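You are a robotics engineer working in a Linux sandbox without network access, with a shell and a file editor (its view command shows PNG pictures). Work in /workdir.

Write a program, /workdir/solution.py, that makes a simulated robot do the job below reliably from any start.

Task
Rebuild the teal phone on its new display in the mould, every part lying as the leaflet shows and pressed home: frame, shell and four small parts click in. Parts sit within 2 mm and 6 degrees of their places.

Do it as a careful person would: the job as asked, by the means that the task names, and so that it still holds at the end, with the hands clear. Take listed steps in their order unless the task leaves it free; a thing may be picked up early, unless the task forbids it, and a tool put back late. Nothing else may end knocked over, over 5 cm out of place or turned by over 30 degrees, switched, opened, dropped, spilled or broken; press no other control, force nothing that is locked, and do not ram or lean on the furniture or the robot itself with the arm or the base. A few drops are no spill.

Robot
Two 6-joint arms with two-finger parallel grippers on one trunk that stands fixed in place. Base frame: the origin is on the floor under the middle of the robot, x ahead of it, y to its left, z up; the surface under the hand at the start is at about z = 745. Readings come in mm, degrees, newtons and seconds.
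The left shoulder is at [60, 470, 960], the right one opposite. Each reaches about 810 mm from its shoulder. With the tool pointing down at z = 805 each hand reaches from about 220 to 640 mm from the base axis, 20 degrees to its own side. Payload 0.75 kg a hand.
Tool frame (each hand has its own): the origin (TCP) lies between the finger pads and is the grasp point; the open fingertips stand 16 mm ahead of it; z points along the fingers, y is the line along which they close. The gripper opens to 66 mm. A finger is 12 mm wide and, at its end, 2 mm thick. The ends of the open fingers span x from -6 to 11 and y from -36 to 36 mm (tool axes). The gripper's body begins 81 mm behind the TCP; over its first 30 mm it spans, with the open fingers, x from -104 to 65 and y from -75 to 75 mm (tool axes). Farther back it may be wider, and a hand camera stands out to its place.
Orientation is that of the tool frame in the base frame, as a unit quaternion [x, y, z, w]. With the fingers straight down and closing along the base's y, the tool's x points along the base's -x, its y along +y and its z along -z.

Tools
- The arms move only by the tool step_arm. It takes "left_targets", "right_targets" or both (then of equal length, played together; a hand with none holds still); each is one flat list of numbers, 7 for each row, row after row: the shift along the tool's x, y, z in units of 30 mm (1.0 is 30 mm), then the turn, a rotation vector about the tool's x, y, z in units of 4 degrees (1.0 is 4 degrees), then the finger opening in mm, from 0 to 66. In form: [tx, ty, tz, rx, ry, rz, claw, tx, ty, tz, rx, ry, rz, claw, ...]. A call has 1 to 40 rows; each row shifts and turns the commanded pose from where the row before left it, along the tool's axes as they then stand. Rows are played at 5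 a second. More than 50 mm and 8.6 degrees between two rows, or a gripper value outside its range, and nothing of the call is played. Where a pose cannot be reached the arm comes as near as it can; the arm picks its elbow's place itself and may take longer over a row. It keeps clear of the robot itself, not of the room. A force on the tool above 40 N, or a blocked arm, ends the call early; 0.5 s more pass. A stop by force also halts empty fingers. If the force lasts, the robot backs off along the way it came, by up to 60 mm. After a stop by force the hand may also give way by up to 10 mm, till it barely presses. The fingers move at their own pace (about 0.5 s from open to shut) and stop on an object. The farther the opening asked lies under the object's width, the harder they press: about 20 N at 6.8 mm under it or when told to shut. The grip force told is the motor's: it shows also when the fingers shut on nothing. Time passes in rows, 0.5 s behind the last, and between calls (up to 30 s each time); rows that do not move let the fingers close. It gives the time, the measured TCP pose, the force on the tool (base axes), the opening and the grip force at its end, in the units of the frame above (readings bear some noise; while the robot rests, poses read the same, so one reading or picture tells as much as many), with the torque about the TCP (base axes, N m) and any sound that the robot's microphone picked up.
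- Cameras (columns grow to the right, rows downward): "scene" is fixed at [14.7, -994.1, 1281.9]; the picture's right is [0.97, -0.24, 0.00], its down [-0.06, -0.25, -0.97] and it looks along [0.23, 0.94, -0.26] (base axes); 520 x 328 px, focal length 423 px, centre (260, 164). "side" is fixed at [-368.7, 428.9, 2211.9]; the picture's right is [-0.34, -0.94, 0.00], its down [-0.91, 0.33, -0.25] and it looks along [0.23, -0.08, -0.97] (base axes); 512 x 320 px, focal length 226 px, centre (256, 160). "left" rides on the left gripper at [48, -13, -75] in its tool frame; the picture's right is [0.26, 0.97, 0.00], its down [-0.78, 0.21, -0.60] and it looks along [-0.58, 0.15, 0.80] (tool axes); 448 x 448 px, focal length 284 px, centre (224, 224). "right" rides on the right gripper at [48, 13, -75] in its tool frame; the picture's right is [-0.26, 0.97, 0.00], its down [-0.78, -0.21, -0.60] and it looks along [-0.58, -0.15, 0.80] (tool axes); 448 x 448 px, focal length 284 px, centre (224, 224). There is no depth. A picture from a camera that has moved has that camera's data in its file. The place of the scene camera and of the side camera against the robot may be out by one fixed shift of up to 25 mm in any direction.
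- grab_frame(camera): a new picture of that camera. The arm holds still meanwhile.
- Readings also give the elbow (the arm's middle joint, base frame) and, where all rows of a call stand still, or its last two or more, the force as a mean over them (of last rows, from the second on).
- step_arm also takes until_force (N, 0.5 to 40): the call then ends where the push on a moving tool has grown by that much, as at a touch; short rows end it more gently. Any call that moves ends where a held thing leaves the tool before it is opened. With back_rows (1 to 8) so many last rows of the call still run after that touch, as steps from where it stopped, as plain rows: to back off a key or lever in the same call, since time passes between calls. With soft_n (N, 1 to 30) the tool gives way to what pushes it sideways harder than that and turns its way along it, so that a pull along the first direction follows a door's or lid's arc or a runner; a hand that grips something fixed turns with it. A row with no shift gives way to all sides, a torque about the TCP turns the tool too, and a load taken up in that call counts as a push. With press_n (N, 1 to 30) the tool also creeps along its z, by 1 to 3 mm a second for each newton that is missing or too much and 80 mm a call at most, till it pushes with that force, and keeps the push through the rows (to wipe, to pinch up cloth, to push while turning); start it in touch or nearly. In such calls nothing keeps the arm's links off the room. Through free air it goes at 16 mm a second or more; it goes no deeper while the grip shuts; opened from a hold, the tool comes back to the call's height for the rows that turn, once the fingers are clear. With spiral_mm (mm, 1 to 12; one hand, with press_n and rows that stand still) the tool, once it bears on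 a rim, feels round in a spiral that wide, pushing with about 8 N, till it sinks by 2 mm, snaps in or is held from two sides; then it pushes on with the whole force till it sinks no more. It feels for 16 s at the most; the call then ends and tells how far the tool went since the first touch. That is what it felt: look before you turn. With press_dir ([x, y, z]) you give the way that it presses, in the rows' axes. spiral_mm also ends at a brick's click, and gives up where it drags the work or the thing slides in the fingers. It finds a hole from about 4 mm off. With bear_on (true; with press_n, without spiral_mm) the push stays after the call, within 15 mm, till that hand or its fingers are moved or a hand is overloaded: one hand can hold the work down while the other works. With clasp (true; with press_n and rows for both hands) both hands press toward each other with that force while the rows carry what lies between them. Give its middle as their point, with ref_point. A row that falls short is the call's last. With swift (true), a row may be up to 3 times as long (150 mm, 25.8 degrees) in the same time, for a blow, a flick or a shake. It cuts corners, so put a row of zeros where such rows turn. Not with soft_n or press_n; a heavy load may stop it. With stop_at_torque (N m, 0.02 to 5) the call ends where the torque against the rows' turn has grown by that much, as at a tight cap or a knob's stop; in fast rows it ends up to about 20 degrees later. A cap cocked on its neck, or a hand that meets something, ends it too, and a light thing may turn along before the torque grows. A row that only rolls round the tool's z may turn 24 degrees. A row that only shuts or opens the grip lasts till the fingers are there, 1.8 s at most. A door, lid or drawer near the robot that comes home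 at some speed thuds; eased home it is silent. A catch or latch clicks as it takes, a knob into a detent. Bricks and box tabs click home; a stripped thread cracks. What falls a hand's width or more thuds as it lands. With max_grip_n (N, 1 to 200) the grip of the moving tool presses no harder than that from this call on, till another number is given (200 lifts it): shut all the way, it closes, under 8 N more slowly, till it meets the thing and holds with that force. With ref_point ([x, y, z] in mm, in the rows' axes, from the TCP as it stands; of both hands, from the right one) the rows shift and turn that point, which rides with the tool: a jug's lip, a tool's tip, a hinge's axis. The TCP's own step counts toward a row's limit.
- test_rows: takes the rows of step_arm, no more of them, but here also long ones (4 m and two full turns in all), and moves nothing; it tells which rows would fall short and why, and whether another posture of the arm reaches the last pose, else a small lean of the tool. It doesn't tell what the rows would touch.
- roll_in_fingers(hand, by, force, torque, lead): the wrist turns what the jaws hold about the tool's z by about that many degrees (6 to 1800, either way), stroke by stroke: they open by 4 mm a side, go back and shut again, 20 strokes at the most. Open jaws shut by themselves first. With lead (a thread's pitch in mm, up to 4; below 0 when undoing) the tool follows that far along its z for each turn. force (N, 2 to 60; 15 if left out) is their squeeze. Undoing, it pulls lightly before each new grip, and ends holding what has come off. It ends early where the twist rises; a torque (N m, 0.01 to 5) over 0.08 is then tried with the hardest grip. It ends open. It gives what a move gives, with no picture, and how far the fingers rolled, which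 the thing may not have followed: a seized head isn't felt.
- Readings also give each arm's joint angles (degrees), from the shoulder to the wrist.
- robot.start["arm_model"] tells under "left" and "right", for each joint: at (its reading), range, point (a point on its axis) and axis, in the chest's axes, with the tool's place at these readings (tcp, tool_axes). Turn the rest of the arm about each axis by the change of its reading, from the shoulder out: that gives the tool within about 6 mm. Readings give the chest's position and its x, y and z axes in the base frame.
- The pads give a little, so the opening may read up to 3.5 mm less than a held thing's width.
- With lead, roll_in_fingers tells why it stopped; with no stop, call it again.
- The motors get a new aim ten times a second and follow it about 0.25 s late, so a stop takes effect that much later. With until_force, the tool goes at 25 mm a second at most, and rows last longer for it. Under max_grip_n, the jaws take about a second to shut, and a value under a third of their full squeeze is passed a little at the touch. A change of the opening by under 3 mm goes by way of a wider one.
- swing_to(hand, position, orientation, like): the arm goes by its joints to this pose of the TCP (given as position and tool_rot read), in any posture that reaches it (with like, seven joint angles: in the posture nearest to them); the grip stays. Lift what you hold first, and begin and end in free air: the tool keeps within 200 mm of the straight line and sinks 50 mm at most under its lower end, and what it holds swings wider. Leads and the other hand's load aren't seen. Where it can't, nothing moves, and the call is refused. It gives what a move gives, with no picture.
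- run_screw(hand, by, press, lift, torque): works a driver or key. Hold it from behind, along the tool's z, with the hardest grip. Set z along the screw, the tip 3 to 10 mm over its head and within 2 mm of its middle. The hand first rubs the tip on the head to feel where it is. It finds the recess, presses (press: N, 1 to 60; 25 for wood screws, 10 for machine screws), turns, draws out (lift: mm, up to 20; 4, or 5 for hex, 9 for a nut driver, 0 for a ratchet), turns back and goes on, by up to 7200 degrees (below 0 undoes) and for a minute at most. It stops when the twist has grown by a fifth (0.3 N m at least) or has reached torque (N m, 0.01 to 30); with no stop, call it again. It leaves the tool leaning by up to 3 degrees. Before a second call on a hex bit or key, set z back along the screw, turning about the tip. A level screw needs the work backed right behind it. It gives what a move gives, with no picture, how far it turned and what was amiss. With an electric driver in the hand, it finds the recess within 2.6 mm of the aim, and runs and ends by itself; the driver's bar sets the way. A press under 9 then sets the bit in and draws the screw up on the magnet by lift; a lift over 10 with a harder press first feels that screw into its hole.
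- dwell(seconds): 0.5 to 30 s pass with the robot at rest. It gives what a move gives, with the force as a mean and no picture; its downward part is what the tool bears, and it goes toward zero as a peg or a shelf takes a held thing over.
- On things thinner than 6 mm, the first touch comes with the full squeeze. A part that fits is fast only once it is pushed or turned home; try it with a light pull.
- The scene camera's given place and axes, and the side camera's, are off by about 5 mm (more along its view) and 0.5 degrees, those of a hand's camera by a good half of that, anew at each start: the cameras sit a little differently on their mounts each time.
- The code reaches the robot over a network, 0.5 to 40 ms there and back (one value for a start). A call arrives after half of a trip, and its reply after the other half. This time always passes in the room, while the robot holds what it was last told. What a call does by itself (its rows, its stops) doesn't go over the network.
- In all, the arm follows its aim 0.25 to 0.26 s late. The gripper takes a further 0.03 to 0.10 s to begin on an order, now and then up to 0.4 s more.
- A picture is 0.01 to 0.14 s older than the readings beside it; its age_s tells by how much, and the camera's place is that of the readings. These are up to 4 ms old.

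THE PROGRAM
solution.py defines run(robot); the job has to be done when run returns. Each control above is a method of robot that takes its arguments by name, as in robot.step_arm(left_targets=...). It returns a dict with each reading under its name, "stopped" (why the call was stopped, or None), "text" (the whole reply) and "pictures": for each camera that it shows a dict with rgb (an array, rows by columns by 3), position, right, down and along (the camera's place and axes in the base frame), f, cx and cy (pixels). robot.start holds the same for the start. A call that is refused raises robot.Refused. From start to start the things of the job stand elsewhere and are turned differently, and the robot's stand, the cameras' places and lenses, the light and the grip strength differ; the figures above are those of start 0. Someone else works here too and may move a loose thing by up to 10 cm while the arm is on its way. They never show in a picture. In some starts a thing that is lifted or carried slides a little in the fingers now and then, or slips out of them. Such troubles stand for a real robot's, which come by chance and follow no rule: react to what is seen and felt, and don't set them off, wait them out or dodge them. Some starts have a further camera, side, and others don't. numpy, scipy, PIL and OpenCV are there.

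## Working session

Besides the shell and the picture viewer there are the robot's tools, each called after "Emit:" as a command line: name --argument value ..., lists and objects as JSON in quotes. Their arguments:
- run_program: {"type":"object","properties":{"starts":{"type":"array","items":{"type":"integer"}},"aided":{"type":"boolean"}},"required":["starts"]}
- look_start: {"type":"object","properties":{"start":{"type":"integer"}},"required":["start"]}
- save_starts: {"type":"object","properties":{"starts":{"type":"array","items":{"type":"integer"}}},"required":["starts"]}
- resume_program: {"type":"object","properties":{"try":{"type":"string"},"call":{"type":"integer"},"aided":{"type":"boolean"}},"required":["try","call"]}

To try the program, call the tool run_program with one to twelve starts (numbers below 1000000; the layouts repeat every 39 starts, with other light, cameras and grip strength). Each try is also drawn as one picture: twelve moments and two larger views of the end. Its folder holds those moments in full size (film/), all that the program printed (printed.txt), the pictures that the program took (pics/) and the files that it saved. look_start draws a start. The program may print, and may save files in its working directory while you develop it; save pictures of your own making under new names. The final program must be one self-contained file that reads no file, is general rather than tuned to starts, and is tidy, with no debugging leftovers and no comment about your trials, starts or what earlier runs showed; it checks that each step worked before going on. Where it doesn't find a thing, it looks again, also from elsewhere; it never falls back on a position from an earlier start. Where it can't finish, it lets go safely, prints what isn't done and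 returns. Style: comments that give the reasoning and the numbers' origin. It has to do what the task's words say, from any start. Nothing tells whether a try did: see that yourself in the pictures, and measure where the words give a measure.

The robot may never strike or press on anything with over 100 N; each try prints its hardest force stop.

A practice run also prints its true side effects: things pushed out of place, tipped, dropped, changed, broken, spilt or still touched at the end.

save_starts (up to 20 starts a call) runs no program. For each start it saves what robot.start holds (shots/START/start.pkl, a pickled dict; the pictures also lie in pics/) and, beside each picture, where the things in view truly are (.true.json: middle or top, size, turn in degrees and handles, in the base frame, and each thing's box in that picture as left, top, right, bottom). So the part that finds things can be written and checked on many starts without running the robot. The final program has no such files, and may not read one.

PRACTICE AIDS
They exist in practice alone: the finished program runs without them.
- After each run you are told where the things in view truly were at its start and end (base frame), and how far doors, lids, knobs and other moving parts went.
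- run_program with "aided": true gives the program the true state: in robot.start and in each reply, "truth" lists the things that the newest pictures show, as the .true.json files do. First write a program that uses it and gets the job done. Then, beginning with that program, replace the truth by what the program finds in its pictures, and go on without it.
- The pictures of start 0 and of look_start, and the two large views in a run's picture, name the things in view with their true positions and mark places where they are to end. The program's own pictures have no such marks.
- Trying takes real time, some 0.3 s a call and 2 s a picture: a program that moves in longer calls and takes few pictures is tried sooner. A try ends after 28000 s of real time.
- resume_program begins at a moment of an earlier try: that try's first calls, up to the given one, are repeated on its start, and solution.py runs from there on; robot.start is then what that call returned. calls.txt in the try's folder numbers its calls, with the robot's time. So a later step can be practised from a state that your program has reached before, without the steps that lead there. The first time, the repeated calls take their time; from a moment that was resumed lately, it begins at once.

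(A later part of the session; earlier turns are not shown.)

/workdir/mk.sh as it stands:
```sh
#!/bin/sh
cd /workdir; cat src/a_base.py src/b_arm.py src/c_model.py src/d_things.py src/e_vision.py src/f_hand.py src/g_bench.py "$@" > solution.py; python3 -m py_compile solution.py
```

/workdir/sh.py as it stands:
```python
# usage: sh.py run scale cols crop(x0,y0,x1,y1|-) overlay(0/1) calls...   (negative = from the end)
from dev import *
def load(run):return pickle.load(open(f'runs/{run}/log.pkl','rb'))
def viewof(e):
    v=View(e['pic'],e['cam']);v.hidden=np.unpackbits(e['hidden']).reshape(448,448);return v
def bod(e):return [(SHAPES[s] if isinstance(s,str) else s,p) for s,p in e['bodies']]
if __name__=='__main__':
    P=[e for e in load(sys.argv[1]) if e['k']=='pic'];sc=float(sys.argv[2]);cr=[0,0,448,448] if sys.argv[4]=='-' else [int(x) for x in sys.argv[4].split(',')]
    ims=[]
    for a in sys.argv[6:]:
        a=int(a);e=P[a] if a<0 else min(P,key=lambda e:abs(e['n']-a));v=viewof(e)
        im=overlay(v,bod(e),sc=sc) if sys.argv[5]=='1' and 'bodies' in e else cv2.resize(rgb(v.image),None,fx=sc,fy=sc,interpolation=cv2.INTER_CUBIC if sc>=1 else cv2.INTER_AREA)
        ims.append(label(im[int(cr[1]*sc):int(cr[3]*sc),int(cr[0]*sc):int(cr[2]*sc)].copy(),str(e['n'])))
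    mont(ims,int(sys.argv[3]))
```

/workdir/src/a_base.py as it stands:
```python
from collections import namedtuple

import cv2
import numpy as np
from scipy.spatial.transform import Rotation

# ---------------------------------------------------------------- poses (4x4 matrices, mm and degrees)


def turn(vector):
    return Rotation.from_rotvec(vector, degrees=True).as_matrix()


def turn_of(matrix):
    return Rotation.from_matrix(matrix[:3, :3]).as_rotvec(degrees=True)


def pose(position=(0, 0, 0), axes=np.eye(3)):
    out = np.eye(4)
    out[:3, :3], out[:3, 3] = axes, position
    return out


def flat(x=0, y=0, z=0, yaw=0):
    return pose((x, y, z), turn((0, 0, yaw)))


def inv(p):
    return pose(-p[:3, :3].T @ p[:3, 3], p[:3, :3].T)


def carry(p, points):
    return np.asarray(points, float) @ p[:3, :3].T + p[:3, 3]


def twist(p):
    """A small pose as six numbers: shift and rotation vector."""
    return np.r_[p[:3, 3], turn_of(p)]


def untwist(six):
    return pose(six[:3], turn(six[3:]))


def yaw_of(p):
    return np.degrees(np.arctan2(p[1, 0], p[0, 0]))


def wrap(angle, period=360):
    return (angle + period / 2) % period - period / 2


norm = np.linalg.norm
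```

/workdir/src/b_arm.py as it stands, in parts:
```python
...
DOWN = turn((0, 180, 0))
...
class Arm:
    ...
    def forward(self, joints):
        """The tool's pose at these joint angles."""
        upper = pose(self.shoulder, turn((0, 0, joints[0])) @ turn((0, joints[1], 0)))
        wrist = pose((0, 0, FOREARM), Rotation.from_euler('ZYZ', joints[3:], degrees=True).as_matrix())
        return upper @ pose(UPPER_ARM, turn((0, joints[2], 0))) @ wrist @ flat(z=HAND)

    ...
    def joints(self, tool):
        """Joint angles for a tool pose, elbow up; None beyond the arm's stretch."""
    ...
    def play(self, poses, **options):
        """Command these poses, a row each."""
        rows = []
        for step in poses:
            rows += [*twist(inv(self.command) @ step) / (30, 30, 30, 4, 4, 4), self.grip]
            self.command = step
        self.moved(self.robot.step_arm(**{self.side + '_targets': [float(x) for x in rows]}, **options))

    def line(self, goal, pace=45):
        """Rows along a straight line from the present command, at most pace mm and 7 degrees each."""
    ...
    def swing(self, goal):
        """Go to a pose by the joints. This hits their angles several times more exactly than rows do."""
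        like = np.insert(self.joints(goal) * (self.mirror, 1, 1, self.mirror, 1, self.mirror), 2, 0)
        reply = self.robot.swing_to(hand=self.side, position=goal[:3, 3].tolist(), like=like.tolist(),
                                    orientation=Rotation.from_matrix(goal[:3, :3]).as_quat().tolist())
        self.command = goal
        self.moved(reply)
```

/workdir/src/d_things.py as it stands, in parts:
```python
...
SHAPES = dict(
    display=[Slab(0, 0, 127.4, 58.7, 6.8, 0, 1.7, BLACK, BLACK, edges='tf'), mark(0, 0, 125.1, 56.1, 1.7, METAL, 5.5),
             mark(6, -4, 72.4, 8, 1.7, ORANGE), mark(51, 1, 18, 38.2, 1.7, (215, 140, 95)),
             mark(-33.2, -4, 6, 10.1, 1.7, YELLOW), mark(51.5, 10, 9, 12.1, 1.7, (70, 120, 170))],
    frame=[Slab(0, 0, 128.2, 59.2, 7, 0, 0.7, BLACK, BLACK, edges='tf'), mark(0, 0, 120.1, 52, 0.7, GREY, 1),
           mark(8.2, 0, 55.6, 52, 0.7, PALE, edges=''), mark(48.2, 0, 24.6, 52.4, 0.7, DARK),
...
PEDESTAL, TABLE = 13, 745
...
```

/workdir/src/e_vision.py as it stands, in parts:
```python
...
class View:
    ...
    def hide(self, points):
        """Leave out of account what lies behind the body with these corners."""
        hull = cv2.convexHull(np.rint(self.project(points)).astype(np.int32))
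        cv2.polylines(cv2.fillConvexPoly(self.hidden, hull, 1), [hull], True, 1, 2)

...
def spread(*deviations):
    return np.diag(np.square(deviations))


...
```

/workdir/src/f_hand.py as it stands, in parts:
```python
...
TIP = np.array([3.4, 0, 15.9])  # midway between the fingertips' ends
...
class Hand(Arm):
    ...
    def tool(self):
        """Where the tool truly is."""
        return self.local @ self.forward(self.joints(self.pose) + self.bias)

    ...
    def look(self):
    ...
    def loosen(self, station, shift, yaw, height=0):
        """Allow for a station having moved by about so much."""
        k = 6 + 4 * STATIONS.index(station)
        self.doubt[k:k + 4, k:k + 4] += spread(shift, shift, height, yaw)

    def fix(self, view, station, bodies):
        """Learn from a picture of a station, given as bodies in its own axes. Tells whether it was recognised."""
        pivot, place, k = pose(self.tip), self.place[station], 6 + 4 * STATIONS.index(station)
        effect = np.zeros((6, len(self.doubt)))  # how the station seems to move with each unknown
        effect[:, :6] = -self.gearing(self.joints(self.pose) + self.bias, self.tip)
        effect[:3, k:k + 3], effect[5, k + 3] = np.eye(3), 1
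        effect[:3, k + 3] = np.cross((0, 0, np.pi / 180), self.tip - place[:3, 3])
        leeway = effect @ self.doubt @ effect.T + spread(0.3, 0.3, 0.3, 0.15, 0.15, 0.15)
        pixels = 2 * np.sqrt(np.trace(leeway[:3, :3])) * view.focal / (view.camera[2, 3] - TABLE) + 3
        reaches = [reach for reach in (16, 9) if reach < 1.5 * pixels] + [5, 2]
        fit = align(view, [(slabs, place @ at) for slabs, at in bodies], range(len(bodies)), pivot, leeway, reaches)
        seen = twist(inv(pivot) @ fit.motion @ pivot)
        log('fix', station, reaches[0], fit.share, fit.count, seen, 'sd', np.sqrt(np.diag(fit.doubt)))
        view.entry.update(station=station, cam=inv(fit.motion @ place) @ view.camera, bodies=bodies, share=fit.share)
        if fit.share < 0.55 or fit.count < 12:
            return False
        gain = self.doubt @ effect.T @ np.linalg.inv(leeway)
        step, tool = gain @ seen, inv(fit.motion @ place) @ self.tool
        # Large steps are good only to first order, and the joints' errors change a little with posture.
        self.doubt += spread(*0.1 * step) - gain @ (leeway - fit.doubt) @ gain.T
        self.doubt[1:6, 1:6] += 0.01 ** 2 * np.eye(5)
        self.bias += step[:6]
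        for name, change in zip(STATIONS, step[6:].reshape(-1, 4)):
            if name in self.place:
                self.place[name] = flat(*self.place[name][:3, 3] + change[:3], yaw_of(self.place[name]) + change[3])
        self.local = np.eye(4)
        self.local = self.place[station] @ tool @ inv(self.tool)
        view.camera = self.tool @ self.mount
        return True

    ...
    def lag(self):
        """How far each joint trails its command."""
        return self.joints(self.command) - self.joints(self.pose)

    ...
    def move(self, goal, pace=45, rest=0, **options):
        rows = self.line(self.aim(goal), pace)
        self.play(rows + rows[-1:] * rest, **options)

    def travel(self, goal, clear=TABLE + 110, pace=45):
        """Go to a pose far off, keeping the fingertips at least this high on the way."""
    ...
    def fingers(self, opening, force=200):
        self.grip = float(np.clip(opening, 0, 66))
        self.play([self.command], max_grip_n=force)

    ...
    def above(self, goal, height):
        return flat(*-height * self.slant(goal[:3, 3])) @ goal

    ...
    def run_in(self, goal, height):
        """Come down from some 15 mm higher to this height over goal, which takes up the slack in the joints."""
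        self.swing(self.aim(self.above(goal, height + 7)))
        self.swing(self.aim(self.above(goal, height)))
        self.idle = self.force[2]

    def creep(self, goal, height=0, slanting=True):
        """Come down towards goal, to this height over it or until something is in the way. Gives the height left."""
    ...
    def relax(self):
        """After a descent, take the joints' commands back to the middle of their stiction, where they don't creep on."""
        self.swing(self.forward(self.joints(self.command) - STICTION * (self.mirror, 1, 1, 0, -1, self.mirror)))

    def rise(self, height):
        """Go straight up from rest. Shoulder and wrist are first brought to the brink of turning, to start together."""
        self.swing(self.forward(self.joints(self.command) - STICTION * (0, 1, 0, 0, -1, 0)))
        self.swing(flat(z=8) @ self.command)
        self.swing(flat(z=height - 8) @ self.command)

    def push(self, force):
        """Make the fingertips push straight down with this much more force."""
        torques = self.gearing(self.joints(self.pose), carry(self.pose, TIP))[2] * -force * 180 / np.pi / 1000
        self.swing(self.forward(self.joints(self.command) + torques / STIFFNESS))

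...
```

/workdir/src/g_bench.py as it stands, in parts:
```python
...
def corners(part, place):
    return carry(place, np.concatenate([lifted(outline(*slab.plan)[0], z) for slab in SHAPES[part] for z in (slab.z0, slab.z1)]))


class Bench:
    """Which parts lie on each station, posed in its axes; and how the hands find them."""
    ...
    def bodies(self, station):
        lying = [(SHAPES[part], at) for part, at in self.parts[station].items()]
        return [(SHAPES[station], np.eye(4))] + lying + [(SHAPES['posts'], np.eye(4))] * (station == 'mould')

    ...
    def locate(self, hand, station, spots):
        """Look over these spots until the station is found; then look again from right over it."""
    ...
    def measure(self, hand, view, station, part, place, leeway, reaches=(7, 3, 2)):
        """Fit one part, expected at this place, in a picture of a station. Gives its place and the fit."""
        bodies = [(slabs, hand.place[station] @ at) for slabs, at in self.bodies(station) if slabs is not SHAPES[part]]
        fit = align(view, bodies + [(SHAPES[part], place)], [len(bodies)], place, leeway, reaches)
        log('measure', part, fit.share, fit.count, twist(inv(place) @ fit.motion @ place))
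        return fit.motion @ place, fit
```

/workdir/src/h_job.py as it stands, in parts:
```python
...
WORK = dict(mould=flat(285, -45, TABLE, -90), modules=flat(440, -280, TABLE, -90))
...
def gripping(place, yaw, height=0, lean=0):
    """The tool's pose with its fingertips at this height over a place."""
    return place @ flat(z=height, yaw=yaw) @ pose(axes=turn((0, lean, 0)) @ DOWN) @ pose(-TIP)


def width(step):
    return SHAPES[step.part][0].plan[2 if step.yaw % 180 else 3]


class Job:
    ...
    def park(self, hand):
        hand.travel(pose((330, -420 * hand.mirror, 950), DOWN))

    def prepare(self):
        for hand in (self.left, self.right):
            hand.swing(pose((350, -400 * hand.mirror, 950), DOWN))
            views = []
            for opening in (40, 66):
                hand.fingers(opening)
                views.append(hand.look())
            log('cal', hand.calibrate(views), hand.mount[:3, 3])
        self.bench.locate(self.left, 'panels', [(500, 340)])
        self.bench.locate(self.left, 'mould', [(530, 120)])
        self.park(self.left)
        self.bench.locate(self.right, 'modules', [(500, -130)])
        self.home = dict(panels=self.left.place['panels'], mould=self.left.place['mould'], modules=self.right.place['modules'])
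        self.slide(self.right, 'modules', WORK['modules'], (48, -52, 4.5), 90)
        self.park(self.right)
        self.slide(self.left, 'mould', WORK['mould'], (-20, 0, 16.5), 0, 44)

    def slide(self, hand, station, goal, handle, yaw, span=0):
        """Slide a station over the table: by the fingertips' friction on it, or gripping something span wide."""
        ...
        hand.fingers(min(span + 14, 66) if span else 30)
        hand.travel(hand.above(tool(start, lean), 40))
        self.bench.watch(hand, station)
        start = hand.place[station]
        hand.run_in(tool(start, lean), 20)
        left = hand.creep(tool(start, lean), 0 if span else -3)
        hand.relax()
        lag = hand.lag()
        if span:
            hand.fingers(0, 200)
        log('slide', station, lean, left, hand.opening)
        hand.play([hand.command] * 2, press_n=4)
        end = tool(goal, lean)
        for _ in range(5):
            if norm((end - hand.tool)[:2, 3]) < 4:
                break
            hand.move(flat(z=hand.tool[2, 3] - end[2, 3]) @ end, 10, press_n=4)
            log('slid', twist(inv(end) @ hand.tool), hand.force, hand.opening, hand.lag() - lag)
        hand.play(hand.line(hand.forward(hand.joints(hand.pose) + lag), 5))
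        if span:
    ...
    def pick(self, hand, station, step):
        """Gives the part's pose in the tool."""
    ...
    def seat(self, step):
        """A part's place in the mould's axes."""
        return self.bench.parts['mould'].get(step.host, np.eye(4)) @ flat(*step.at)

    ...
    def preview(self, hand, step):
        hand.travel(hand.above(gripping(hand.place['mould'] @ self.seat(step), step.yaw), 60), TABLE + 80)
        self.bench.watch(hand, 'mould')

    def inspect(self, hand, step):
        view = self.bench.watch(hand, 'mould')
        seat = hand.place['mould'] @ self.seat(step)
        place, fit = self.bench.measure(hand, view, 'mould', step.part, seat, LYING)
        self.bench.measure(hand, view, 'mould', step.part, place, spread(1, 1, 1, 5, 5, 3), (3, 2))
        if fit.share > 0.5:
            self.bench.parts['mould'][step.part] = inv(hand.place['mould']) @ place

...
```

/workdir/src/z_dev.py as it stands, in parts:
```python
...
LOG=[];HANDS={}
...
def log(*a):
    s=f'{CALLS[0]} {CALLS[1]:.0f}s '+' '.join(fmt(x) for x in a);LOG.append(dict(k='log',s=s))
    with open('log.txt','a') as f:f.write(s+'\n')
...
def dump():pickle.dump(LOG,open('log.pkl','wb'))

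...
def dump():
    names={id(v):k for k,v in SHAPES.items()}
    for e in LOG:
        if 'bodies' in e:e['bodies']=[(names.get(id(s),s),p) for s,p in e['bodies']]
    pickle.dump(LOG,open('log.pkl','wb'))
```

```bash
cd /workdir; python3 - <<'EOF'
import re
s=open('src/h_job.py').read()
a=s.index("        hand.play([hand.command] * 2, press_n=4)");b=s.index("        if span:\n            hand.fingers(min(span + 14, 66))")
s=s[:a]+'''        end, press = tool(goal, lean), 2 if span else 4
        hand.play([hand.command] * 2, press_n=press)
        hand.move(flat(z=hand.tool[2, 3] - end[2, 3]) @ end, 10, 8, press_n=press)
        for _ in range(3):
            miss = (end - hand.tool)[:3, 3] * (1, 1, 0)
            log('slid', twist(inv(end) @ hand.tool), hand.force, hand.opening, hand.lag() - lag)
            if norm(miss) < 12:
                break
            hand.play(hand.line(flat(*0.8 * miss) @ hand.command, 5) + [flat(*0.8 * miss) @ hand.command] * 10, press_n=press)
        hand.swing(hand.forward(hand.joints(hand.pose) + lag))
        log('unloaded', twist(inv(end) @ hand.tool), hand.force, hand.opening)
'''+s[b:]
s=s.replace("(-20, 0, 16.5), 0, 44)","(-20, 0, 17.5), 0, 44)")
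open('src/h_job.py','w').write(s)
EOF
cat > x7.py <<'EOF'
def watch(self, hand, station, held=None):
    view = hand.look();fingers = view.hidden.copy()
    if held: view.hide(corners(held[0], hand.tool @ held[1]))
    hand.loosen(station, 0.2, 0.1)
    if not hand.fix(view, station, self.bodies(station)): log('NOFIX')
    view.hidden = fingers
    return view
Bench.watch=watch
def survey(J,H,spots):
    H.grip=66
    for x,yaw,h in spots:
        H.travel(gripping(H.place['mould']@flat(x,0,25),yaw,h),TABLE+60);J.bench.watch(H,'mould');LOG[-2 if LOG[-1]['k']=='log' else -1]['tag']='survey'
def press(J,H,step,at,yaw,limit):
    top = max(slab.z1 for slab in SHAPES[step.part] if not slab.wall and np.all(np.abs(np.subtract(slab.plan[:2], at)) < np.divide(slab.plan[2:4], 2) + 2.5))
    def goal(): return gripping(H.place['mould'] @ J.bench.parts['mould'][step.part] @ flat(*at), yaw, top)
    def h():return H.tip-carry(goal(),TIP)
    H.grip = 0;c=H.clicks
    H.move(H.above(goal(), 28), 15, max_grip_n=8);H.run_in(goal(), 10);H.creep(goal(), -3)
    log('touch', step.part, at, h(), H.force);done=0
    while H.clicks==c and done<limit:
        H.push(3);done+=3;log('  press',done,h(),H.force)
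    H.push(-done-3);H.relax();log('  eased',h(),H.force);H.rise(25)
def put(J,hand,step,held):
    bench, part = J.bench, step.part
    def goal(height=0): return flat(z=height) @ hand.place['mould'] @ J.seat(step) @ inv(held)
    def check():
        view = bench.watch(hand, 'mould', (part, held))
        change = np.kron(np.eye(2), (inv(held) @ pose(axes=DOWN))[:3, :3])
        place, fit = bench.measure(hand, view, 'mould', part, hand.tool @ held, change @ spread(0.5, 0.2, 0.2, 0.3, 1, 1) @ change.T)
        return inv(hand.tool) @ place
    def off(): return twist(inv(hand.place['mould'] @ J.seat(step)) @ hand.tool @ held)
    hand.travel(hand.above(goal(step.lead), 32), TABLE + 45, 25)
    held = check();hand.run_in(goal(step.lead), 14);held = check()
    hand.creep(goal(step.lead));log('at lead', part, off())
    hand.creep(goal(), -3, False);log('down', off(), hand.force, hand.idle);lag=hand.lag();c=hand.clicks
    if width(step)<55:
        hand.play([hand.command]*2,press_n=5,spiral_mm=2);log('spiral',off(),hand.force,hand.opening)
        hand.swing(hand.forward(hand.joints(hand.pose)+lag))
    else:
        hand.push(3);log('pushed', off(), hand.force);hand.push(-3)
    hand.push(-2);hand.relax();log('relaxed', off(), hand.force)
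    check()
    hand.span = None
    hand.fingers(max(hand.opening + 3.2, width(step) + (3 if width(step) < 50 else 7)))
    log('let go', off());bench.parts['mould'][part] = J.seat(step)
    hand.rise(25);hand.fingers(66);J.inspect(hand, step)
    return hand.clicks>c
D=dict(vib=1.8,selfie=1.8,ear=1.8,cam=1.4,speaker=1.8,jack=1.8,batt=2,shield=.6,glass=.9)
STEPS=[s._replace(depth=D.get(s.part,s.depth)) for s in STEPS]
STEPS[1]=STEPS[1]._replace(at=(0,0,2.3))
STEPS[8]=STEPS[8]._replace(at=(51,2,.7));STEPS[9]=STEPS[9]._replace(at=(50.5,-18.4,.7));STEPS[10]=STEPS[10]._replace(at=(53.5,20.3,.7));STEPS[11]=STEPS[11]._replace(at=(9,0,.7))
def run(robot):
  try:
    J=Job(robot);J.prepare();L,R=J.left,J.right
    J.preview(L,STEPS[0]);survey(J,L,[(30,0,45),(-30,90,45)])
    for step in STEPS[:2]:
        held=J.pick(L,'panels',step);put(J,L,step,held);survey(J,L,[(30,0,45),(-30,90,45)])
    press(J,L,STEPS[1],(0,0),0,15);survey(J,L,[(30,0,40),(-30,0,40)])
    J.park(L);J.bench.locate(R,'mould',[WORK['mould'][:2,3]])
    S=[(-55,180,25),(10,180,25),(45,90,25),(-50,90,25),(-20,0,25),(45,0,25)]
    survey(J,R,S)
    for step in STEPS[2:-2]:
        held=J.pick(R,'modules',step)
        if not put(J,R,step,held):press(J,R,step,(0,0),step.yaw,9);R.fingers(66);J.inspect(R,step)
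    survey(J,R,S);J.park(R)
    step=STEPS[-2];J.preview(L,step);held=J.pick(L,'panels',step);put(J,L,step,held);c=L.clicks
    press(J,L,step,(0,0),0,21);survey(J,L,[(30,0,40),(-30,0,40),(-30,90,40)]);J.park(L)
    step=STEPS[-1];J.preview(R,step);held=J.pick(R,'modules',step)
    if not put(J,R,step,held):press(J,R,step,(0,0),step.yaw,9)
    survey(J,R,S[:4]);J.park(R)
    J.slide(L,'mould',J.home['mould'],(0,0,23),0,59);J.park(L)
    J.slide(R,'modules',J.home['modules'],(48,-52,4.5),90);J.park(R)
  except Trouble as e:log('TROUBLE',repr(e))
  finally:dump()
EOF
sed -i 's/if fit.share < 0.55 or fit.count < 12/if fit.share < 0.42 or fit.count < 12/' src/f_hand.py
./mk.sh src/h_job.py src/z_dev.py x7.py
```

```text
(no output)
```

Emit:
run_program --starts '[2,0,12]'

```text
start 2: the program ran to its end; ended at 1030 s after 942 calls; force stops 0; side effects: none; picture: runs/026_start2/film.png
truly, at the start (base frame, mm): small display middle [404.0, 367.0, 759.0], turned -100.0 degrees; earpiece middle [425.0, -142.0, 760.0], turned -83.0 degrees; selfie camera middle [431.0, -187.0, 760.0], turned -83.0 degrees; vibration motor middle [420.0, -96.0, 760.0], turned -83.0 degrees; main board middle [554.0, -86.0, 759.0], turned -83.0 degrees; charging board middle [560.0, -141.0, 760.0], turned -83.0 degrees; headphone jack middle [437.0, -239.0, 760.0], turned -83.0 degrees; slim battery middle [569.0, -215.0, 760.0], turned -83.0 degrees; mid frame middle [493.0, 351.0, 760.0], turned -100.0 degrees; main camera middle [475.0, -89.0, 760.0], turned -83.0 degrees; shield lid middle [482.0, -141.0, 759.0], turned -83.0 degrees; loudspeaker middle [488.0, -194.0, 760.0], turned -83.0 degrees; teal phone shell middle [581.0, 334.0, 762.0], turned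 -100.0 degrees; module rest middle [507.0, -164.0, 751.0], turned -83.0 degrees; display mould middle [510.0, 105.0, 758.0], turned -90.0 degrees; panel rest middle [493.0, 351.0, 751.0], turned -100.0 degrees
truly, at the end (base frame, mm): small display middle [508.0, 94.0, 768.0], turned -94.0 degrees; main board middle [510.0, 128.0, 772.0], turned -94.0 degrees; slim battery middle [507.0, 86.0, 773.0], turned -94.0 degrees; mid frame middle [508.0, 94.0, 771.0], turned -94.0 degrees; teal phone shell middle [508.0, 94.0, 774.0], turned -94.0 degrees; camera glass middle [525.0, 133.0, 778.0], turned -94.0 degrees; panel rest middle [493.0, 351.0, 751.0], turned -100.0 degrees; module rest middle [512.0, -177.0, 751.0], turned -91.0 degrees; display mould middle [508.0, 94.0, 758.0], turned -94.0 degrees; red phone middle [650.0, -675.0, 785.0], turned -90.0 degrees

start 0: the program ran to its end; ended at 544 s after 504 calls; force stops 0; side effects: ph main is still touched; ph camera is still touched; picture: runs/026_start0/film.png
truly, at the start (base frame, mm): small display middle [418.0, 302.0, 759.0], turned -89.0 degrees; earpiece middle [405.0, -158.0, 760.0], turned -66.0 degrees; selfie camera middle [424.0, -200.0, 760.0], turned -66.0 degrees; vibration motor middle [387.0, -116.0, 760.0], turned -66.0 degrees; main board middle [511.0, -67.0, 759.0], turned -66.0 degrees; charging board middle [534.0, -118.0, 760.0], turned -66.0 degrees; headphone jack middle [445.0, -247.0, 760.0], turned -66.0 degrees; slim battery middle [564.0, -185.0, 760.0], turned -66.0 degrees; mid frame middle [508.0, 303.0, 760.0], turned -89.0 degrees; main camera middle [438.0, -93.0, 760.0], turned -66.0 degrees; shield lid middle [459.0, -141.0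, 759.0], turned -66.0 degrees; loudspeaker middle [481.0, -190.0, 760.0], turned -66.0 degrees; teal phone shell middle [598.0, 305.0, 762.0], turned -89.0 degrees; camera glass middle [502.0, -237.0, 759.0], turned -66.0 degrees; module rest middle [490.0, -155.0, 751.0], turned -66.0 degrees; panel rest middle [508.0, 303.0, 751.0], turned -89.0 degrees
truly, at the end (base frame, mm): small display middle [282.0, -44.0, 768.0], turned -87.0 degrees; earpiece middle [282.0, 11.0, 772.0], turned -87.0 degrees; selfie camera middle [265.0, 10.0, 772.0], turned -88.0 degrees; vibration motor middle [298.0, 12.0, 772.0], turned -82.0 degrees; main board middle [281.0, -10.0, 771.0], turned -88.0 degrees; charging board middle [487.0, -237.0, 760.0], turned -81.0 degrees; headphone jack middle [367.0, -339.0, 760.0], turned -81.0 degrees; slim battery middle [498.0, -310.0, 760.0], turned -81.0 degrees; mid frame middle [282.0, -44.0, 771.0], turned -87.0 degrees; main camera middle [294.0, -5.0, 774.0], turned -88.0 degrees; shield lid middle [271.0, -7.0, 772.0], turned -87.0 degrees; loudspeaker middle [417.0, -293.0, 760.0], turned -81.0 degrees; teal phone shell middle [598.0, 305.0, 762.0], turned -89.0 degrees; camera glass middle [425.0, -344.0, 759.0], turned -81.0 degrees; display mould middle [282.0, -45.0, 758.0], turned -87.0 degrees; module rest middle [434.0, -262.0, 751.0], turned -81.0 degrees

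start 12: the program ran to its end; ended at 562 s after 509 calls; force stops 0; side effects: ph main is still touched; ph camera is still touched; picture: runs/026_start12/film.png
truly, at the start (base frame, mm): small display middle [391.0, 335.0, 759.0], turned -68.0 degrees; main board middle [612.0, -63.0, 759.0], turned -88.0 degrees; slim battery middle [616.0, -193.0, 760.0], turned -88.0 degrees; mid frame middle [475.0, 368.0, 760.0], turned -68.0 degrees; teal phone shell middle [559.0, 401.0, 762.0], turned -68.0 degrees; panel rest middle [475.0, 368.0, 751.0], turned -68.0 degrees; display mould middle [510.0, 105.0, 758.0], turned -90.0 degrees; red phone middle [650.0, -675.0, 785.0], turned -90.0 degrees; yellow phone middle [650.0, -765.0, 785.0], turned -90.0 degrees
truly, at the end (base frame, mm): small display middle [298.0, -41.0, 768.0], turned -87.0 degrees; earpiece middle [299.0, 40.0, 761.0], turned -53.0 degrees; selfie camera middle [280.0, 14.0, 772.0], turned -87.0 degrees; vibration motor middle [314.0, 15.0, 772.0], turned -99.0 degrees; main board middle [297.0, -6.0, 771.0], turned -87.0 degrees; charging board middle [503.0, -264.0, 760.0], turned -89.0 degrees; headphone jack middle [370.0, -348.0, 760.0], turned -89.0 degrees; slim battery middle [504.0, -338.0, 760.0], turned -89.0 degrees; mid frame middle [298.0, -41.0, 771.0], turned -87.0 degrees; main camera middle [311.0, 0.0, 773.0], turned -89.0 degrees; shield lid middle [288.0, -4.0, 772.0], turned -88.0 degrees; loudspeaker middle [426.0, -309.0, 760.0], turned -89.0 degrees; teal phone shell middle [559.0, 401.0, 762.0], turned -68.0 degrees; camera glass middle [427.0, -361.0, 759.0], turned -89.0 degrees; display mould middle [298.0, -41.0, 758.0], turned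 -87.0 degrees; panel rest middle [475.0, 368.0, 751.0], turned -68.0 degrees
```

```bash
cd /workdir; cat > lg.sh <<'EOF'
#!/bin/sh
# lg.sh RUN pattern
grep -E "$2" runs/$1/log.txt | sed -E 's/^([0-9]+) [0-9]+s /\1 /; s/(\.[0-9])[0-9]/\1/g; s/the right tool went since the first touch//; s/\] None/]/' | cut -c1-${3:-130}
EOF
chmod +x lg.sh; ./lg.sh 026_start2 "slid|unloaded|now |TEXT|at lead|down|spiral|pushed|relaxed|touch|press|TROUBLE|NOFIX"
```

```text
35 slide modules 0 0.0 30.0
37 slid [-6.0 8.5 -1.1 -0.7 -1.1 -1.0] [7.1 5.4 7.1] 29.5 [-0.7 -0.3 0.9 -0.4 0.8 0.6]
38 unloaded [-6.1 8.8 -1.4 -0.8 -1.0 -1.0] [2.1 0.5 4.4] 30.1
44 now modules [443.5 -269.3 745.8] -88.1 [0.0 -0.0 -0.1 -0.2 1.8 -3.5]
60 slide mould 0 -0.2 43.8
62 slid [9.8 23.4 -1.6 -0.9 0.1 -1.6] [-1.1 13.6 5.2] 43.8 [-2.3 -0.0 0.0 -1.0 0.2 -0.2]
63 slid [-3.7 -3.6 -1.4 -0.9 0.1 -1.3] [-1.2 10.8 5.0] 43.8 [-1.2 -0.2 0.5 -0.9 -0.0 0.4]
64 unloaded [-3.5 -3.5 -1.3 -0.9 0.1 -1.3] [-1.3 3.3 -0.2] 43.8
71 now mould [281.4 -45.3 745.7] -88.8 [0.0 -0.2 0.6 2.2 0.3 7.3]
103 at lead display [-0.5 0.2 3.7 -0.3 0.1 -0.1]
106 down [-0.4 0.2 1.0 -0.2 -0.2 -0.0] [0.0 -0.2 2.2] -0.9
107 pushed [0.3 0.4 0.8 -0.0 -0.4 0.0] [2.6 -3.9 7.0]
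110 relaxed [0.1 0.6 1.6 -0.0 -0.2 -0.0] [-1.7 5.7 -1.1]
148 at lead frame [-0.5 0.0 4.7 -0.2 0.1 0.1]
150 down [0.2 0.2 2.4 -0.1 -0.1 0.0] [-1.2 4.1 9.2] 2.9
151 pushed [0.5 0.0 1.6 -0.1 -0.0 -0.1] [0.4 -1.2 9.2]
154 relaxed [0.6 0.1 1.6 -0.1 -0.0 -0.1] [-3.9 8.5 2.3]
170 TEXT ['heard: snap']
170 touch frame (0, 0) [0.2 0.8 -0.8] [3.0 -5.2 5.2]
222 at lead vib [-0.2 0.3 1.7 -0.0 -0.2 0.0]
222 down [-0.2 0.3 1.7 -0.0 -0.2 0.0] [1.7 2.8 6.2] 2.2
223 TEXT [': [0.2, 0.5, -1.6]']
223 spiral [-0.8 0.8 0.0 -0.0 0.0 -0.5] [-2.8 -7.2 8.6] 3.3
226 relaxed [-0.8 0.8 0.3 -0.0 0.0 -0.7] [-0.3 -1.3 0.9]
239 touch vib (0, 0) [1.8 0.1 1.6] [0.9 0.2 8.1]
240   press 3 [1.9 0.2 1.1] [2.3 2.4 13.4]
241   press 6 [1.9 0.2 1.0] [1.1 1.5 15.0]
242   press 9 [1.9 0.1 0.9] [2.1 2.4 17.7]
276 at lead selfie [-0.5 0.8 1.3 0.0 -0.3 -0.3]
276 down [-0.5 0.8 1.3 0.0 -0.3 -0.3] [0.8 2.5 4.8] 1.7
277 TEXT [': [-1.3, -0.1, -1.3]']
277 spiral [-0.3 -0.4 -0.0 0.0 -0.8 -1.0] [-1.1 -10.0 7.9] 6.9
280 relaxed [-0.2 -0.5 0.1 0.0 -0.8 -0.8] [1.0 2.2 0.4]
294 touch selfie (0, 0) [0.1 0.3 -0.0] [1.8 0.4 12.1]
295   press 3 [0.2 0.4 -0.1] [0.7 1.9 14.5]
296   press 6 [0.1 0.2 -0.1] [-1.3 -3.8 13.9]
297   press 9 [0.1 0.2 -0.1] [-2.7 -3.8 17.5]
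331 at lead ear [0.0 -0.2 1.3 -0.1 0.0 -0.0]
333 down [0.2 -0.1 0.1 0.0 0.1 -0.0] [-0.6 -2.5 5.8] 2.1
334 TEXT [': [0.1, 0.5, -0.2]']
334 spiral [-0.2 -0.0 0.0 0.0 0.1 -0.5] [-3.3 -9.2 7.7] 6.3
337 relaxed [-0.1 0.0 0.4 0.0 0.0 -0.5] [-3.0 -5.4 0.0]
350 touch ear (0, 0) [0.6 -0.0 0.7] [0.8 1.8 6.2]
351   press 3 [0.6 -0.0 0.5] [1.1 1.5 8.4]
352   press 6 [0.6 -0.0 0.5] [1.1 2.7 14.3]
353   press 9 [0.7 -0.0 0.5] [1.6 3.9 17.0]
386 at lead main [0.3 0.1 3.3 -0.0 0.8 0.2]
388 down [-0.7 0.0 1.5 0.0 1.1 0.2] [0.6 0.0 7.1] 2.4
389 TEXT [': [0.0, 0.6, 0.0]']
389 spiral [-1.5 -0.1 1.5 0.0 1.2 -0.6] [-0.9 1.7 6.9] 49.7
392 relaxed [-3.1 -0.3 1.5 0.1 1.6 -0.7] [-1.6 -1.0 4.1]
406 touch main (0, 0) [-0.1 0.1 0.6] [0.0 -1.5 7.0]
407   press 3 [-0.1 0.1 0.4] [0.3 -1.2 11.5]
408   press 6 [-0.1 0.1 0.4] [0.5 -0.3 15.5]
409   press 9 [-0.1 0.1 0.4] [0.5 2.1 18.3]
443 at lead shield [-0.4 0.5 1.3 -0.0 0.7 0.3]
443 down [-0.4 0.5 1.3 -0.0 0.7 0.3] [1.3 2.8 5.6] 2.2
444 TEXT [': [0.2, 0.1, -0.9]']
444 spiral [-0.8 0.7 0.5 -0.0 0.8 0.8] [1.7 4.4 9.2] 25.3
447 relaxed [-0.9 0.6 0.7 0.0 0.7 0.5] [-0.8 -2.1 1.3]
459 touch shield (0, 0) [0.8 0.5 1.7] [1.2 2.8 5.1]
460 TEXT ['heard: snap']
460   press 3 [0.8 0.7 0.6] [1.0 -0.3 6.7]
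494 TEXT ['heard: snap']
494 at lead cam [-0.1 -0.2 0.8 -0.1 0.0 -0.0]
495 down [-0.4 -0.1 0.1 -0.1 0.1 -0.0] [-0.9 -1.7 6.6] 2.8
496 TEXT [': [0.0, 0.2, 0.0]']
496 spiral [-0.7 -0.1 0.0 -0.2 0.4 -0.3] [0.3 -1.9 7.3] 10.1
499 relaxed [-0.9 -0.0 0.1 -0.4 0.5 -0.1] [0.8 -0.3 1.9]
515 TEXT ['heard: pop']
515 touch cam (0, 0) [0.6 0.8 -0.0] [1.3 2.8 9.3]
516   press 3 [0.6 0.7 -0.1] [0.0 -0.7 11.5]
517   press 6 [0.4 0.5 -0.1] [0.4 -0.7 12.8]
518   press 9 [0.5 0.3 -0.1] [-0.7 0.5 14.3]
519 TEXT ['heard: snap']
555 at lead charge [-0.4 -0.3 3.0 0.2 1.5 0.3]
555 down [-0.4 -0.3 3.0 0.2 1.5 0.3] [1.2 0.9 6.5] 1.6
556 TEXT [': [-0.1, 0.0, -0.2]']
556 spiral [-0.3 -0.3 2.7 0.3 1.2 -0.8] [-1.5 -4.5 6.0] 21.6
559 relaxed [-0.3 -0.5 3.4 0.4 1.0 -0.8] [-2.5 -3.3 -0.5]
572 touch charge (0, 0) [0.8 1.6 3.3] [0.6 0.9 15.3]
573   press 3 [0.7 1.6 3.3] [0.4 -0.1 18.0]
574   press 6 [0.7 1.6 3.3] [0.5 0.3 18.3]
575   press 9 [0.7 1.6 3.2] [2.0 0.7 21.6]
609 TEXT ['heard: snap']
609 at lead speaker [-0.3 -0.0 0.9 0.8 0.0 0.3]
611 down [-0.6 0.3 -0.1 0.9 0.2 0.3] [0.2 0.7 9.3] 2.2
612 TEXT [': [-0.3, -0.3, -0.5]', 'heard: pop']
612 spiral [-0.2 -0.0 -0.6 0.7 0.0 0.7] [-3.5 -5.8 5.9] 18.5
615 relaxed [-0.2 -0.0 -0.3 0.7 -0.0 0.9] [0.0 1.2 3.5]
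629 TEXT ['heard: snap']
629 touch speaker (0, 0) [0.9 0.6 0.3] [-0.8 -2.5 6.2]
662 at lead jack [0.0 0.5 1.2 0.2 0.0 -0.3]
663 down [-0.1 0.6 0.9 0.3 0.1 -0.4] [0.3 0.0 6.7] 1.6
664 TEXT [': [0.1, -0.5, -2.2]']
664 spiral [0.1 0.8 -1.1 0.3 0.2 -0.4] [0.1 -0.3 7.4] 6.0
667 relaxed [-0.2 0.6 -0.6 0.2 -0.0 -0.1] [-1.6 -5.2 0.0]
682 touch jack (0, 0) [0.3 -0.6 -1.0] [-0.3 -2.1 7.4]
683   press 3 [0.5 -0.5 -1.4] [0.4 -1.3 9.8]
684   press 6 [0.3 -0.6 -2.0] [1.3 0.3 10.7]
685   press 9 [0.4 -0.7 -3.1] [1.7 1.7 13.6]
720 at lead batt [-0.4 0.1 1.0 0.2 0.2 0.1]
721 down [-0.5 0.1 0.8 0.1 0.3 0.1] [0.4 0.2 10.4] 2.3
722 TEXT [': [-0.1, 0.2, 0.2]']
722 spiral [-0.6 0.0 1.0 0.1 0.0 0.1] [-0.3 -1.4 7.1] 42.4
725 relaxed [-0.5 0.0 1.2 0.1 0.0 0.1] [-1.6 -2.4 0.8]
738 touch batt (0, 0) [0.5 0.0 0.5] [0.2 -0.5 7.3]
739   press 3 [0.5 0.0 0.3] [1.0 0.0 11.0]
740   press 6 [0.6 -0.0 0.2] [0.4 1.0 15.9]
741   press 9 [0.7 0.0 0.2] [2.4 2.2 17.6]
790 at lead shell [-0.1 -0.3 3.9 0.2 0.2 -0.0]
792 TEXT ['heard: snap']
792 down [0.4 0.0 0.8 0.3 0.0 -0.0] [1.5 -2.7 6.0] 2.8
793 pushed [0.3 -0.1 -0.2 0.3 -0.0 -0.0] [1.3 -1.0 8.7]
796 relaxed [0.3 0.1 0.3 0.1 -0.0 -0.0] [-4.7 9.9 -1.6]
808 touch shell (0, 0) [2.4 1.3 1.1] [2.4 -4.3 8.9]
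809   press 3 [2.3 1.3 1.1] [-3.5 8.6 6.8]
810   press 6 [2.3 1.3 1.1] [-4.3 8.5 10.0]
811   press 9 [2.3 1.3 1.0] [-0.8 2.0 15.8]
812   press 12 [2.3 1.2 0.9] [0.8 -3.7 18.7]
813   press 15 [2.2 1.2 0.8] [-0.5 0.7 20.6]
814   press 18 [2.2 1.2 0.7] [1.3 -2.5 23.9]
815   press 21 [2.2 1.2 0.6] [0.9 -1.1 27.4]
858 TEXT ['heard: snap']
859 at lead glass [-0.8 0.5 0.8 0.0 2.1 0.2]
859 down [-0.8 0.5 0.8 0.0 2.1 0.2] [2.6 4.1 7.8] 2.8
860 TEXT [': [-0.6, 2.0, 0.1]']
860 spiral [-3.0 0.0 0.6 0.4 2.7 -0.6] [3.1 9.3 7.8] 11.9
863 relaxed [-2.0 -0.1 0.7 0.7 2.3 -1.1] [-0.8 0.1 1.2]
876 touch glass (0, 0) [0.4 -0.1 0.1] [1.7 0.9 6.9]
877 TEXT ['heard: pop']
877   press 3 [0.5 0.0 -0.3] [1.4 1.3 11.4]
878   press 6 [0.4 0.0 -0.4] [-0.6 -0.8 13.0]
879   press 9 [0.3 -0.0 -0.4] [3.4 5.7 15.1]
907 TEXT ['heard: snap']
907 slide mould -5 -0.4 58.5
909 slid [-30.3 -23.1 3.8 0.1 -1.2 2.0] [-13.0 1.8 4.4] 58.5 [3.4 0.1 -0.4 0.9 1.2 0.8]
910 slid [-13.3 -7.4 2.5 0.5 -1.5 3.3] [-13.0 -1.4 5.0] 58.5 [4.0 -0.2 0.0 1.2 1.1 -0.0]
911 slid [-7.0 -2.2 2.0 0.5 -1.6 3.3] [-3.8 -8.5 6.6] 58.5 [4.4 -0.4 0.6 1.3 0.9 0.3]
912 unloaded [-7.4 -2.4 1.7 0.4 -1.7 3.3] [0.5 -0.3 3.2] 58.5
919 now mould [512.0 103.2 747.8] -93.1 [0.0 0.0 -0.1 2.3 0.7 5.8]
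932 slide modules 0 0.1 29.7
934 slid [-1.1 -4.0 -0.3 -0.1 -0.2 0.3] [-5.0 -5.4 5.7] 29.9 [0.5 0.2 -0.5 -0.0 0.8 0.3]
935 unloaded [-1.3 -4.1 -0.3 -0.1 -0.3 0.2] [-1.2 -1.1 4.8] 30.0
941 now modules [506.5 -175.4 747.2] -90.8 [0.0 -0.2 -0.1 0.1 1.6 -4.1]
```

```bash
cd /workdir; for s in 0 12; do ./lg.sh 026_start$s "slid |unloaded|TEXT|at lead|down|spiral|pushed|touch|TROUBLE|NOFIX" 110; echo; done
```

```text
37 slid [-5.0 8.7 -0.8 -0.3 -1.4 -1.0] [6.4 5.4 6.7] 29.5 [-1.0 -0.2 0.7 0.4 1.0 -0.4]
38 unloaded [-4.9 9.2 -0.8 -0.3 -1.4 -0.9] [1.1 0.2 2.1] 29.9
59 slid [5.7 15.3 1.6 -0.8 0.1 -1.1] [-0.6 12.2 4.8] 43.8 [-1.3 -0.5 -0.0 -0.9 0.9 0.2]
60 slid [5.7 15.3 1.6 -0.8 0.1 -1.1] [5.2 5.5 5.4] 43.8 [-2.7 -0.6 0.2 -0.9 0.8 -1.1]
61 slid [-1.8 -1.6 1.8 -0.7 -0.1 -2.0] [6.3 0.0 3.8] 43.9 [-2.2 -0.6 0.0 -0.7 1.0 0.1]
62 unloaded [-1.9 -1.6 1.7 -0.7 -0.1 -2.0] [-2.6 5.6 -0.1] 43.8
102 at lead display [-0.6 -0.2 4.3 -0.2 0.0 0.3]
104 down [-0.4 -0.1 0.5 -0.1 0.1 0.3] [-0.1 1.5 5.4] 2.1
105 pushed [0.2 0.1 0.3 -0.0 -0.1 0.4] [-4.1 9.1 9.8]
146 at lead frame [-0.2 -0.5 4.5 0.0 -0.1 0.0]
148 TEXT ['heard: snap']
148 down [0.1 0.0 1.0 0.1 -0.3 0.0] [-2.6 8.0 8.0] 1.8
149 pushed [-0.0 0.0 0.6 0.1 -0.3 0.0] [-1.4 3.4 9.7]
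169 touch frame (0, 0) [0.1 -1.3 0.0] [2.2 -4.3 7.7]
228 at lead vib [-0.5 0.7 1.1 0.5 0.5 -0.5]
229 down [-0.6 0.7 1.1 0.5 0.5 -0.5] [3.8 7.0 6.7] 1.9
230 TEXT [': [-0.4, 0.2, -0.2]']
230 spiral [-1.0 0.5 0.9 0.9 0.9 0.3] [0.2 0.3 8.4] 7.6
234 NOFIX
245 touch vib (0, 0) [1.8 -1.0 1.5] [2.4 3.6 5.8]
280 at lead selfie [0.7 0.1 0.6 0.0 -0.2 -0.2]
282 down [0.1 0.3 0.4 0.1 -0.1 -0.4] [1.5 3.9 2.7] -0.8
283 TEXT [': [-1.2, -0.4, 0.1]']
283 spiral [0.0 -0.2 0.4 1.1 0.7 -0.7] [8.1 7.2 6.7] 7.6
299 touch selfie (0, 0) [0.5 0.1 0.5] [1.5 4.8 9.7]
336 at lead ear [-0.8 0.2 1.7 -0.0 -0.0 0.0]
336 down [-0.8 0.2 1.7 -0.0 -0.0 0.0] [1.3 3.5 7.5] 3.0
337 TEXT [': [0.0, 0.5, -0.6]']
337 spiral [-1.3 0.4 1.0 0.0 0.2 -0.8] [0.3 -0.5 4.9] 6.2
353 touch ear (0, 0) [0.8 0.4 1.5] [1.5 1.6 5.8]
391 at lead main [0.3 0.4 4.2 -0.2 0.7 -0.4]
391 down [0.3 0.4 4.2 -0.2 0.7 -0.4] [-0.2 -1.4 5.7] 2.6
392 TEXT [': [-0.1, 0.0, -0.4]']
392 spiral [0.3 0.4 3.6 0.0 0.7 -0.5] [-2.0 -6.7 8.3] 49.5
408 touch main (0, 0) [0.4 -0.0 0.4] [1.7 1.3 5.8]
448 at lead shield [-0.2 0.2 1.4 0.1 0.2 0.4]
448 down [-0.2 0.2 1.4 0.1 0.2 0.4] [3.2 4.3 8.4] 2.0
449 TEXT [': [-0.2, 0.3, 0.1]']
449 spiral [-0.5 -0.0 1.5 -0.1 0.4 -0.4] [-2.2 -8.0 7.0] 25.0
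465 touch shield (0, 0) [1.0 0.6 1.3] [2.0 2.9 8.4]
466 TEXT ['heard: snap, pop']
467 TEXT ['heard: snap']
502 TEXT ['heard: snap']
502 at lead cam [-0.5 0.3 0.8 -0.0 -0.0 0.2]
503 down [-0.7 0.3 0.4 -0.0 0.1 0.2] [2.8 3.9 8.8] 3.2
504 TEXT [': [0.0, 0.3, 0.2]', 'stopped in row 2 (right hand): it sank and bears again, or is held from two si
504 TROUBLE Trouble('stopped in row 2 (right hand): it sank and bears again, or is held from two sides; the co

36 slid [-9.3 7.3 -2.0 -0.8 -2.1 -0.6] [5.4 3.6 9.0] 29.6 [-0.4 -0.2 1.0 0.0 1.4 0.1]
37 unloaded [-9.3 7.5 -2.0 -0.9 -2.1 -0.5] [-2.2 -1.4 -1.1] 29.9
58 slid [7.3 21.9 0.8 -1.3 -0.5 -2.0] [0.2 11.7 5.5] 43.7 [-2.0 0.0 -0.3 -1.1 1.3 0.4]
59 slid [1.5 9.8 0.9 -1.3 -0.4 -2.0] [5.3 3.2 5.3] 43.7 [-2.5 -0.4 0.5 -1.0 0.7 -0.1]
60 unloaded [2.4 9.8 0.8 -1.3 -0.2 -2.0] [-3.1 8.0 0.2] 43.7
100 at lead display [0.4 0.2 5.2 0.1 0.0 -0.0]
102 down [-0.0 0.2 0.4 0.2 -0.0 -0.0] [0.9 -1.1 6.6] 2.0
103 pushed [-0.0 0.2 0.4 0.2 -0.0 -0.0] [0.5 0.4 9.3]
145 at lead frame [0.2 -0.5 5.0 -0.1 -0.1 0.5]
147 down [0.4 -0.0 1.5 -0.0 -0.2 0.2] [0.1 0.4 7.6] 2.0
148 pushed [0.4 -0.0 1.2 0.1 -0.8 0.2] [0.3 -1.1 12.1]
169 TEXT ['heard: snap']
170 touch frame (0, 0) [1.1 0.2 -1.0] [2.2 -2.1 9.4]
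226 at lead vib [-0.3 1.1 1.1 0.4 0.6 -0.4]
227 down [-0.1 0.8 0.9 0.5 0.8 -0.4] [5.6 8.9 7.5] 2.7
228 TEXT [': [0.1, 0.2, -0.6]']
228 spiral [-0.5 0.8 0.4 0.3 0.5 -0.9] [-7.5 -12.9 5.4] 7.5
244 touch vib (0, 0) [0.1 0.0 0.5] [1.6 2.6 5.7]
280 at lead selfie [0.1 0.1 1.1 0.2 -0.1 -0.1]
282 down [-0.6 0.2 -0.0 0.4 -0.0 -0.2] [0.0 0.8 7.1] 2.6
283 TEXT [': [0.0, 0.2, -0.1]']
283 spiral [-0.9 0.3 0.0 0.4 0.0 -1.0] [2.0 0.7 7.5] 7.4
300 touch selfie (0, 0) [0.3 -0.5 0.4] [0.0 -1.8 7.6]
337 at lead ear [-0.2 0.1 0.8 -0.5 0.0 -0.2]
339 down [-0.4 0.3 0.3 -0.5 0.0 -0.2] [2.2 3.1 11.5] 1.6
340 TEXT [': [0.0, 0.3, 0.0]']
340 spiral [-0.8 0.2 0.3 -0.5 0.1 -0.8] [1.5 3.5 8.0] 6.3
358 touch ear (0, 0) [-0.1 -0.9 -2.7] [1.6 1.9 5.1]
395 at lead main [-0.2 0.0 2.8 0.0 0.9 0.2]
397 down [-1.4 0.6 0.9 0.3 1.5 0.2] [1.7 3.8 8.7] 3.1
398 TEXT [': [0.1, 0.5, -0.1]']
398 spiral [-1.9 0.5 0.6 0.4 1.0 -0.2] [3.0 8.6 8.2] 49.4
415 touch main (0, 0) [0.6 0.3 0.0] [1.4 3.9 8.2]
453 at lead shield [-0.3 0.5 1.5 -0.0 0.3 -0.1]
453 down [-0.3 0.5 1.5 -0.0 0.3 -0.1] [2.5 3.5 6.5] 2.4
454 TEXT [': [0.3, 0.7, -1.1]']
454 spiral [-1.1 0.9 0.3 0.2 0.3 0.0] [2.6 5.6 8.0] 25.1
470 touch shield (0, 0) [0.5 -0.0 2.0] [-0.7 -1.0 7.8]
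471 TEXT ['heard: snap, pop']
472 TEXT ['heard: snap']
507 at lead cam [-0.2 0.7 0.8 0.2 0.0 -0.5]
508 down [-0.2 0.8 0.6 0.2 0.1 -0.5] [3.4 4.9 8.2] 2.6
509 TEXT [': [0.3, 0.3, 0.0]', 'heard: snap', 'stopped in row 2 (right hand): it sank and bears again, or is h
509 TROUBLE Trouble('stopped in row 2 (right hand): it sank and bears again, or is held from two sides; the co
```

```bash
cd /workdir
sed -n '/^33[5-9] /p;/^34[0-9] /p;/^35[0-9] /p' runs/026_start12/log.txt | cut -c1-130 | head -24; python3 - <<'EOF'
from sh import *
P=[e['n'] for e in load('026_start12') if e['k']=='pic' and 325<e['n']<372];print(P)
print([(e['n'],round(e.get('share',0),2)) for e in load('026_start2') if e['k']=='pic' and e['h']=='right' and (170<e['n']<200 or 745<e['n']<770)])
EOF
python3 sh.py 026_start12 1.6 3 110,60,340,260 0 344 350 367
```

```text
337 359s at lead ear [-0.28 0.15 0.87 -0.54 0.01 -0.23]
339 361s down [-0.48 0.37 0.37 -0.54 0.01 -0.23] [2.20 3.10 11.5] 1.60
340 378s TEXT ['the right tool went since the first touch: [0.0, 0.3, 0.0]'] None
340 378s spiral [-0.84 0.29 0.39 -0.55 0.11 -0.81] [1.50 3.50 8.00] 6.30
343 380s relaxed [-0.87 0.50 0.47 -0.31 0.33 -0.83] [0.50 -1.10 4.00]
344 380s fix mould 9 0.63 219 [0.44 0.13 0.43 -0.16 -0.05 -0.00] sd [0.04 0.04 0.11 0.12 0.09 0.06]
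344 380s measure ear 0.71 10 [0.00 0.16 0.03 0.18 0.00 -0.09]
345 382s let go [-0.39 0.36 0.16 -0.07 0.47 -0.75]
350 385s fix mould 5 0.70 376 [0.08 -0.50 -0.23 -0.04 0.06 0.11] sd [0.04 0.04 0.07 0.08 0.06 0.04]
350 385s measure ear 0.86 48 [-0.01 0.15 -0.00 0.00 0.00 -0.73]
350 385s measure ear 0.95 53 [-0.24 0.17 -0.28 1.06 4.47 0.21]
358 391s touch ear (0, 0) [-0.18 -0.95 -2.74] [1.60 1.90 5.10]
359 392s   press 3 [-0.28 -0.95 -2.74] [-3.00 -7.70 6.10]
[328, 331, 344, 350, 368, 370]
[(182, np.float64(0.98)), (184, np.float64(0.93)), (186, np.float64(0.94)), (188, np.float64(0.87)), (190, np.float64(0.82)), (192, np.float64(0.78)), (194, np.float64(0.89)), (196, np.float64(0.84)), (198, np.float64(0.95)), (748, np.float64(0.67)), (750, np.float64(0.7)), (752, np.float64(0.64)), (754, np.float64(0.72)), (756, np.float64(0.62)), (758, np.float64(0.57)), (760, np.float64(0.75))]
```

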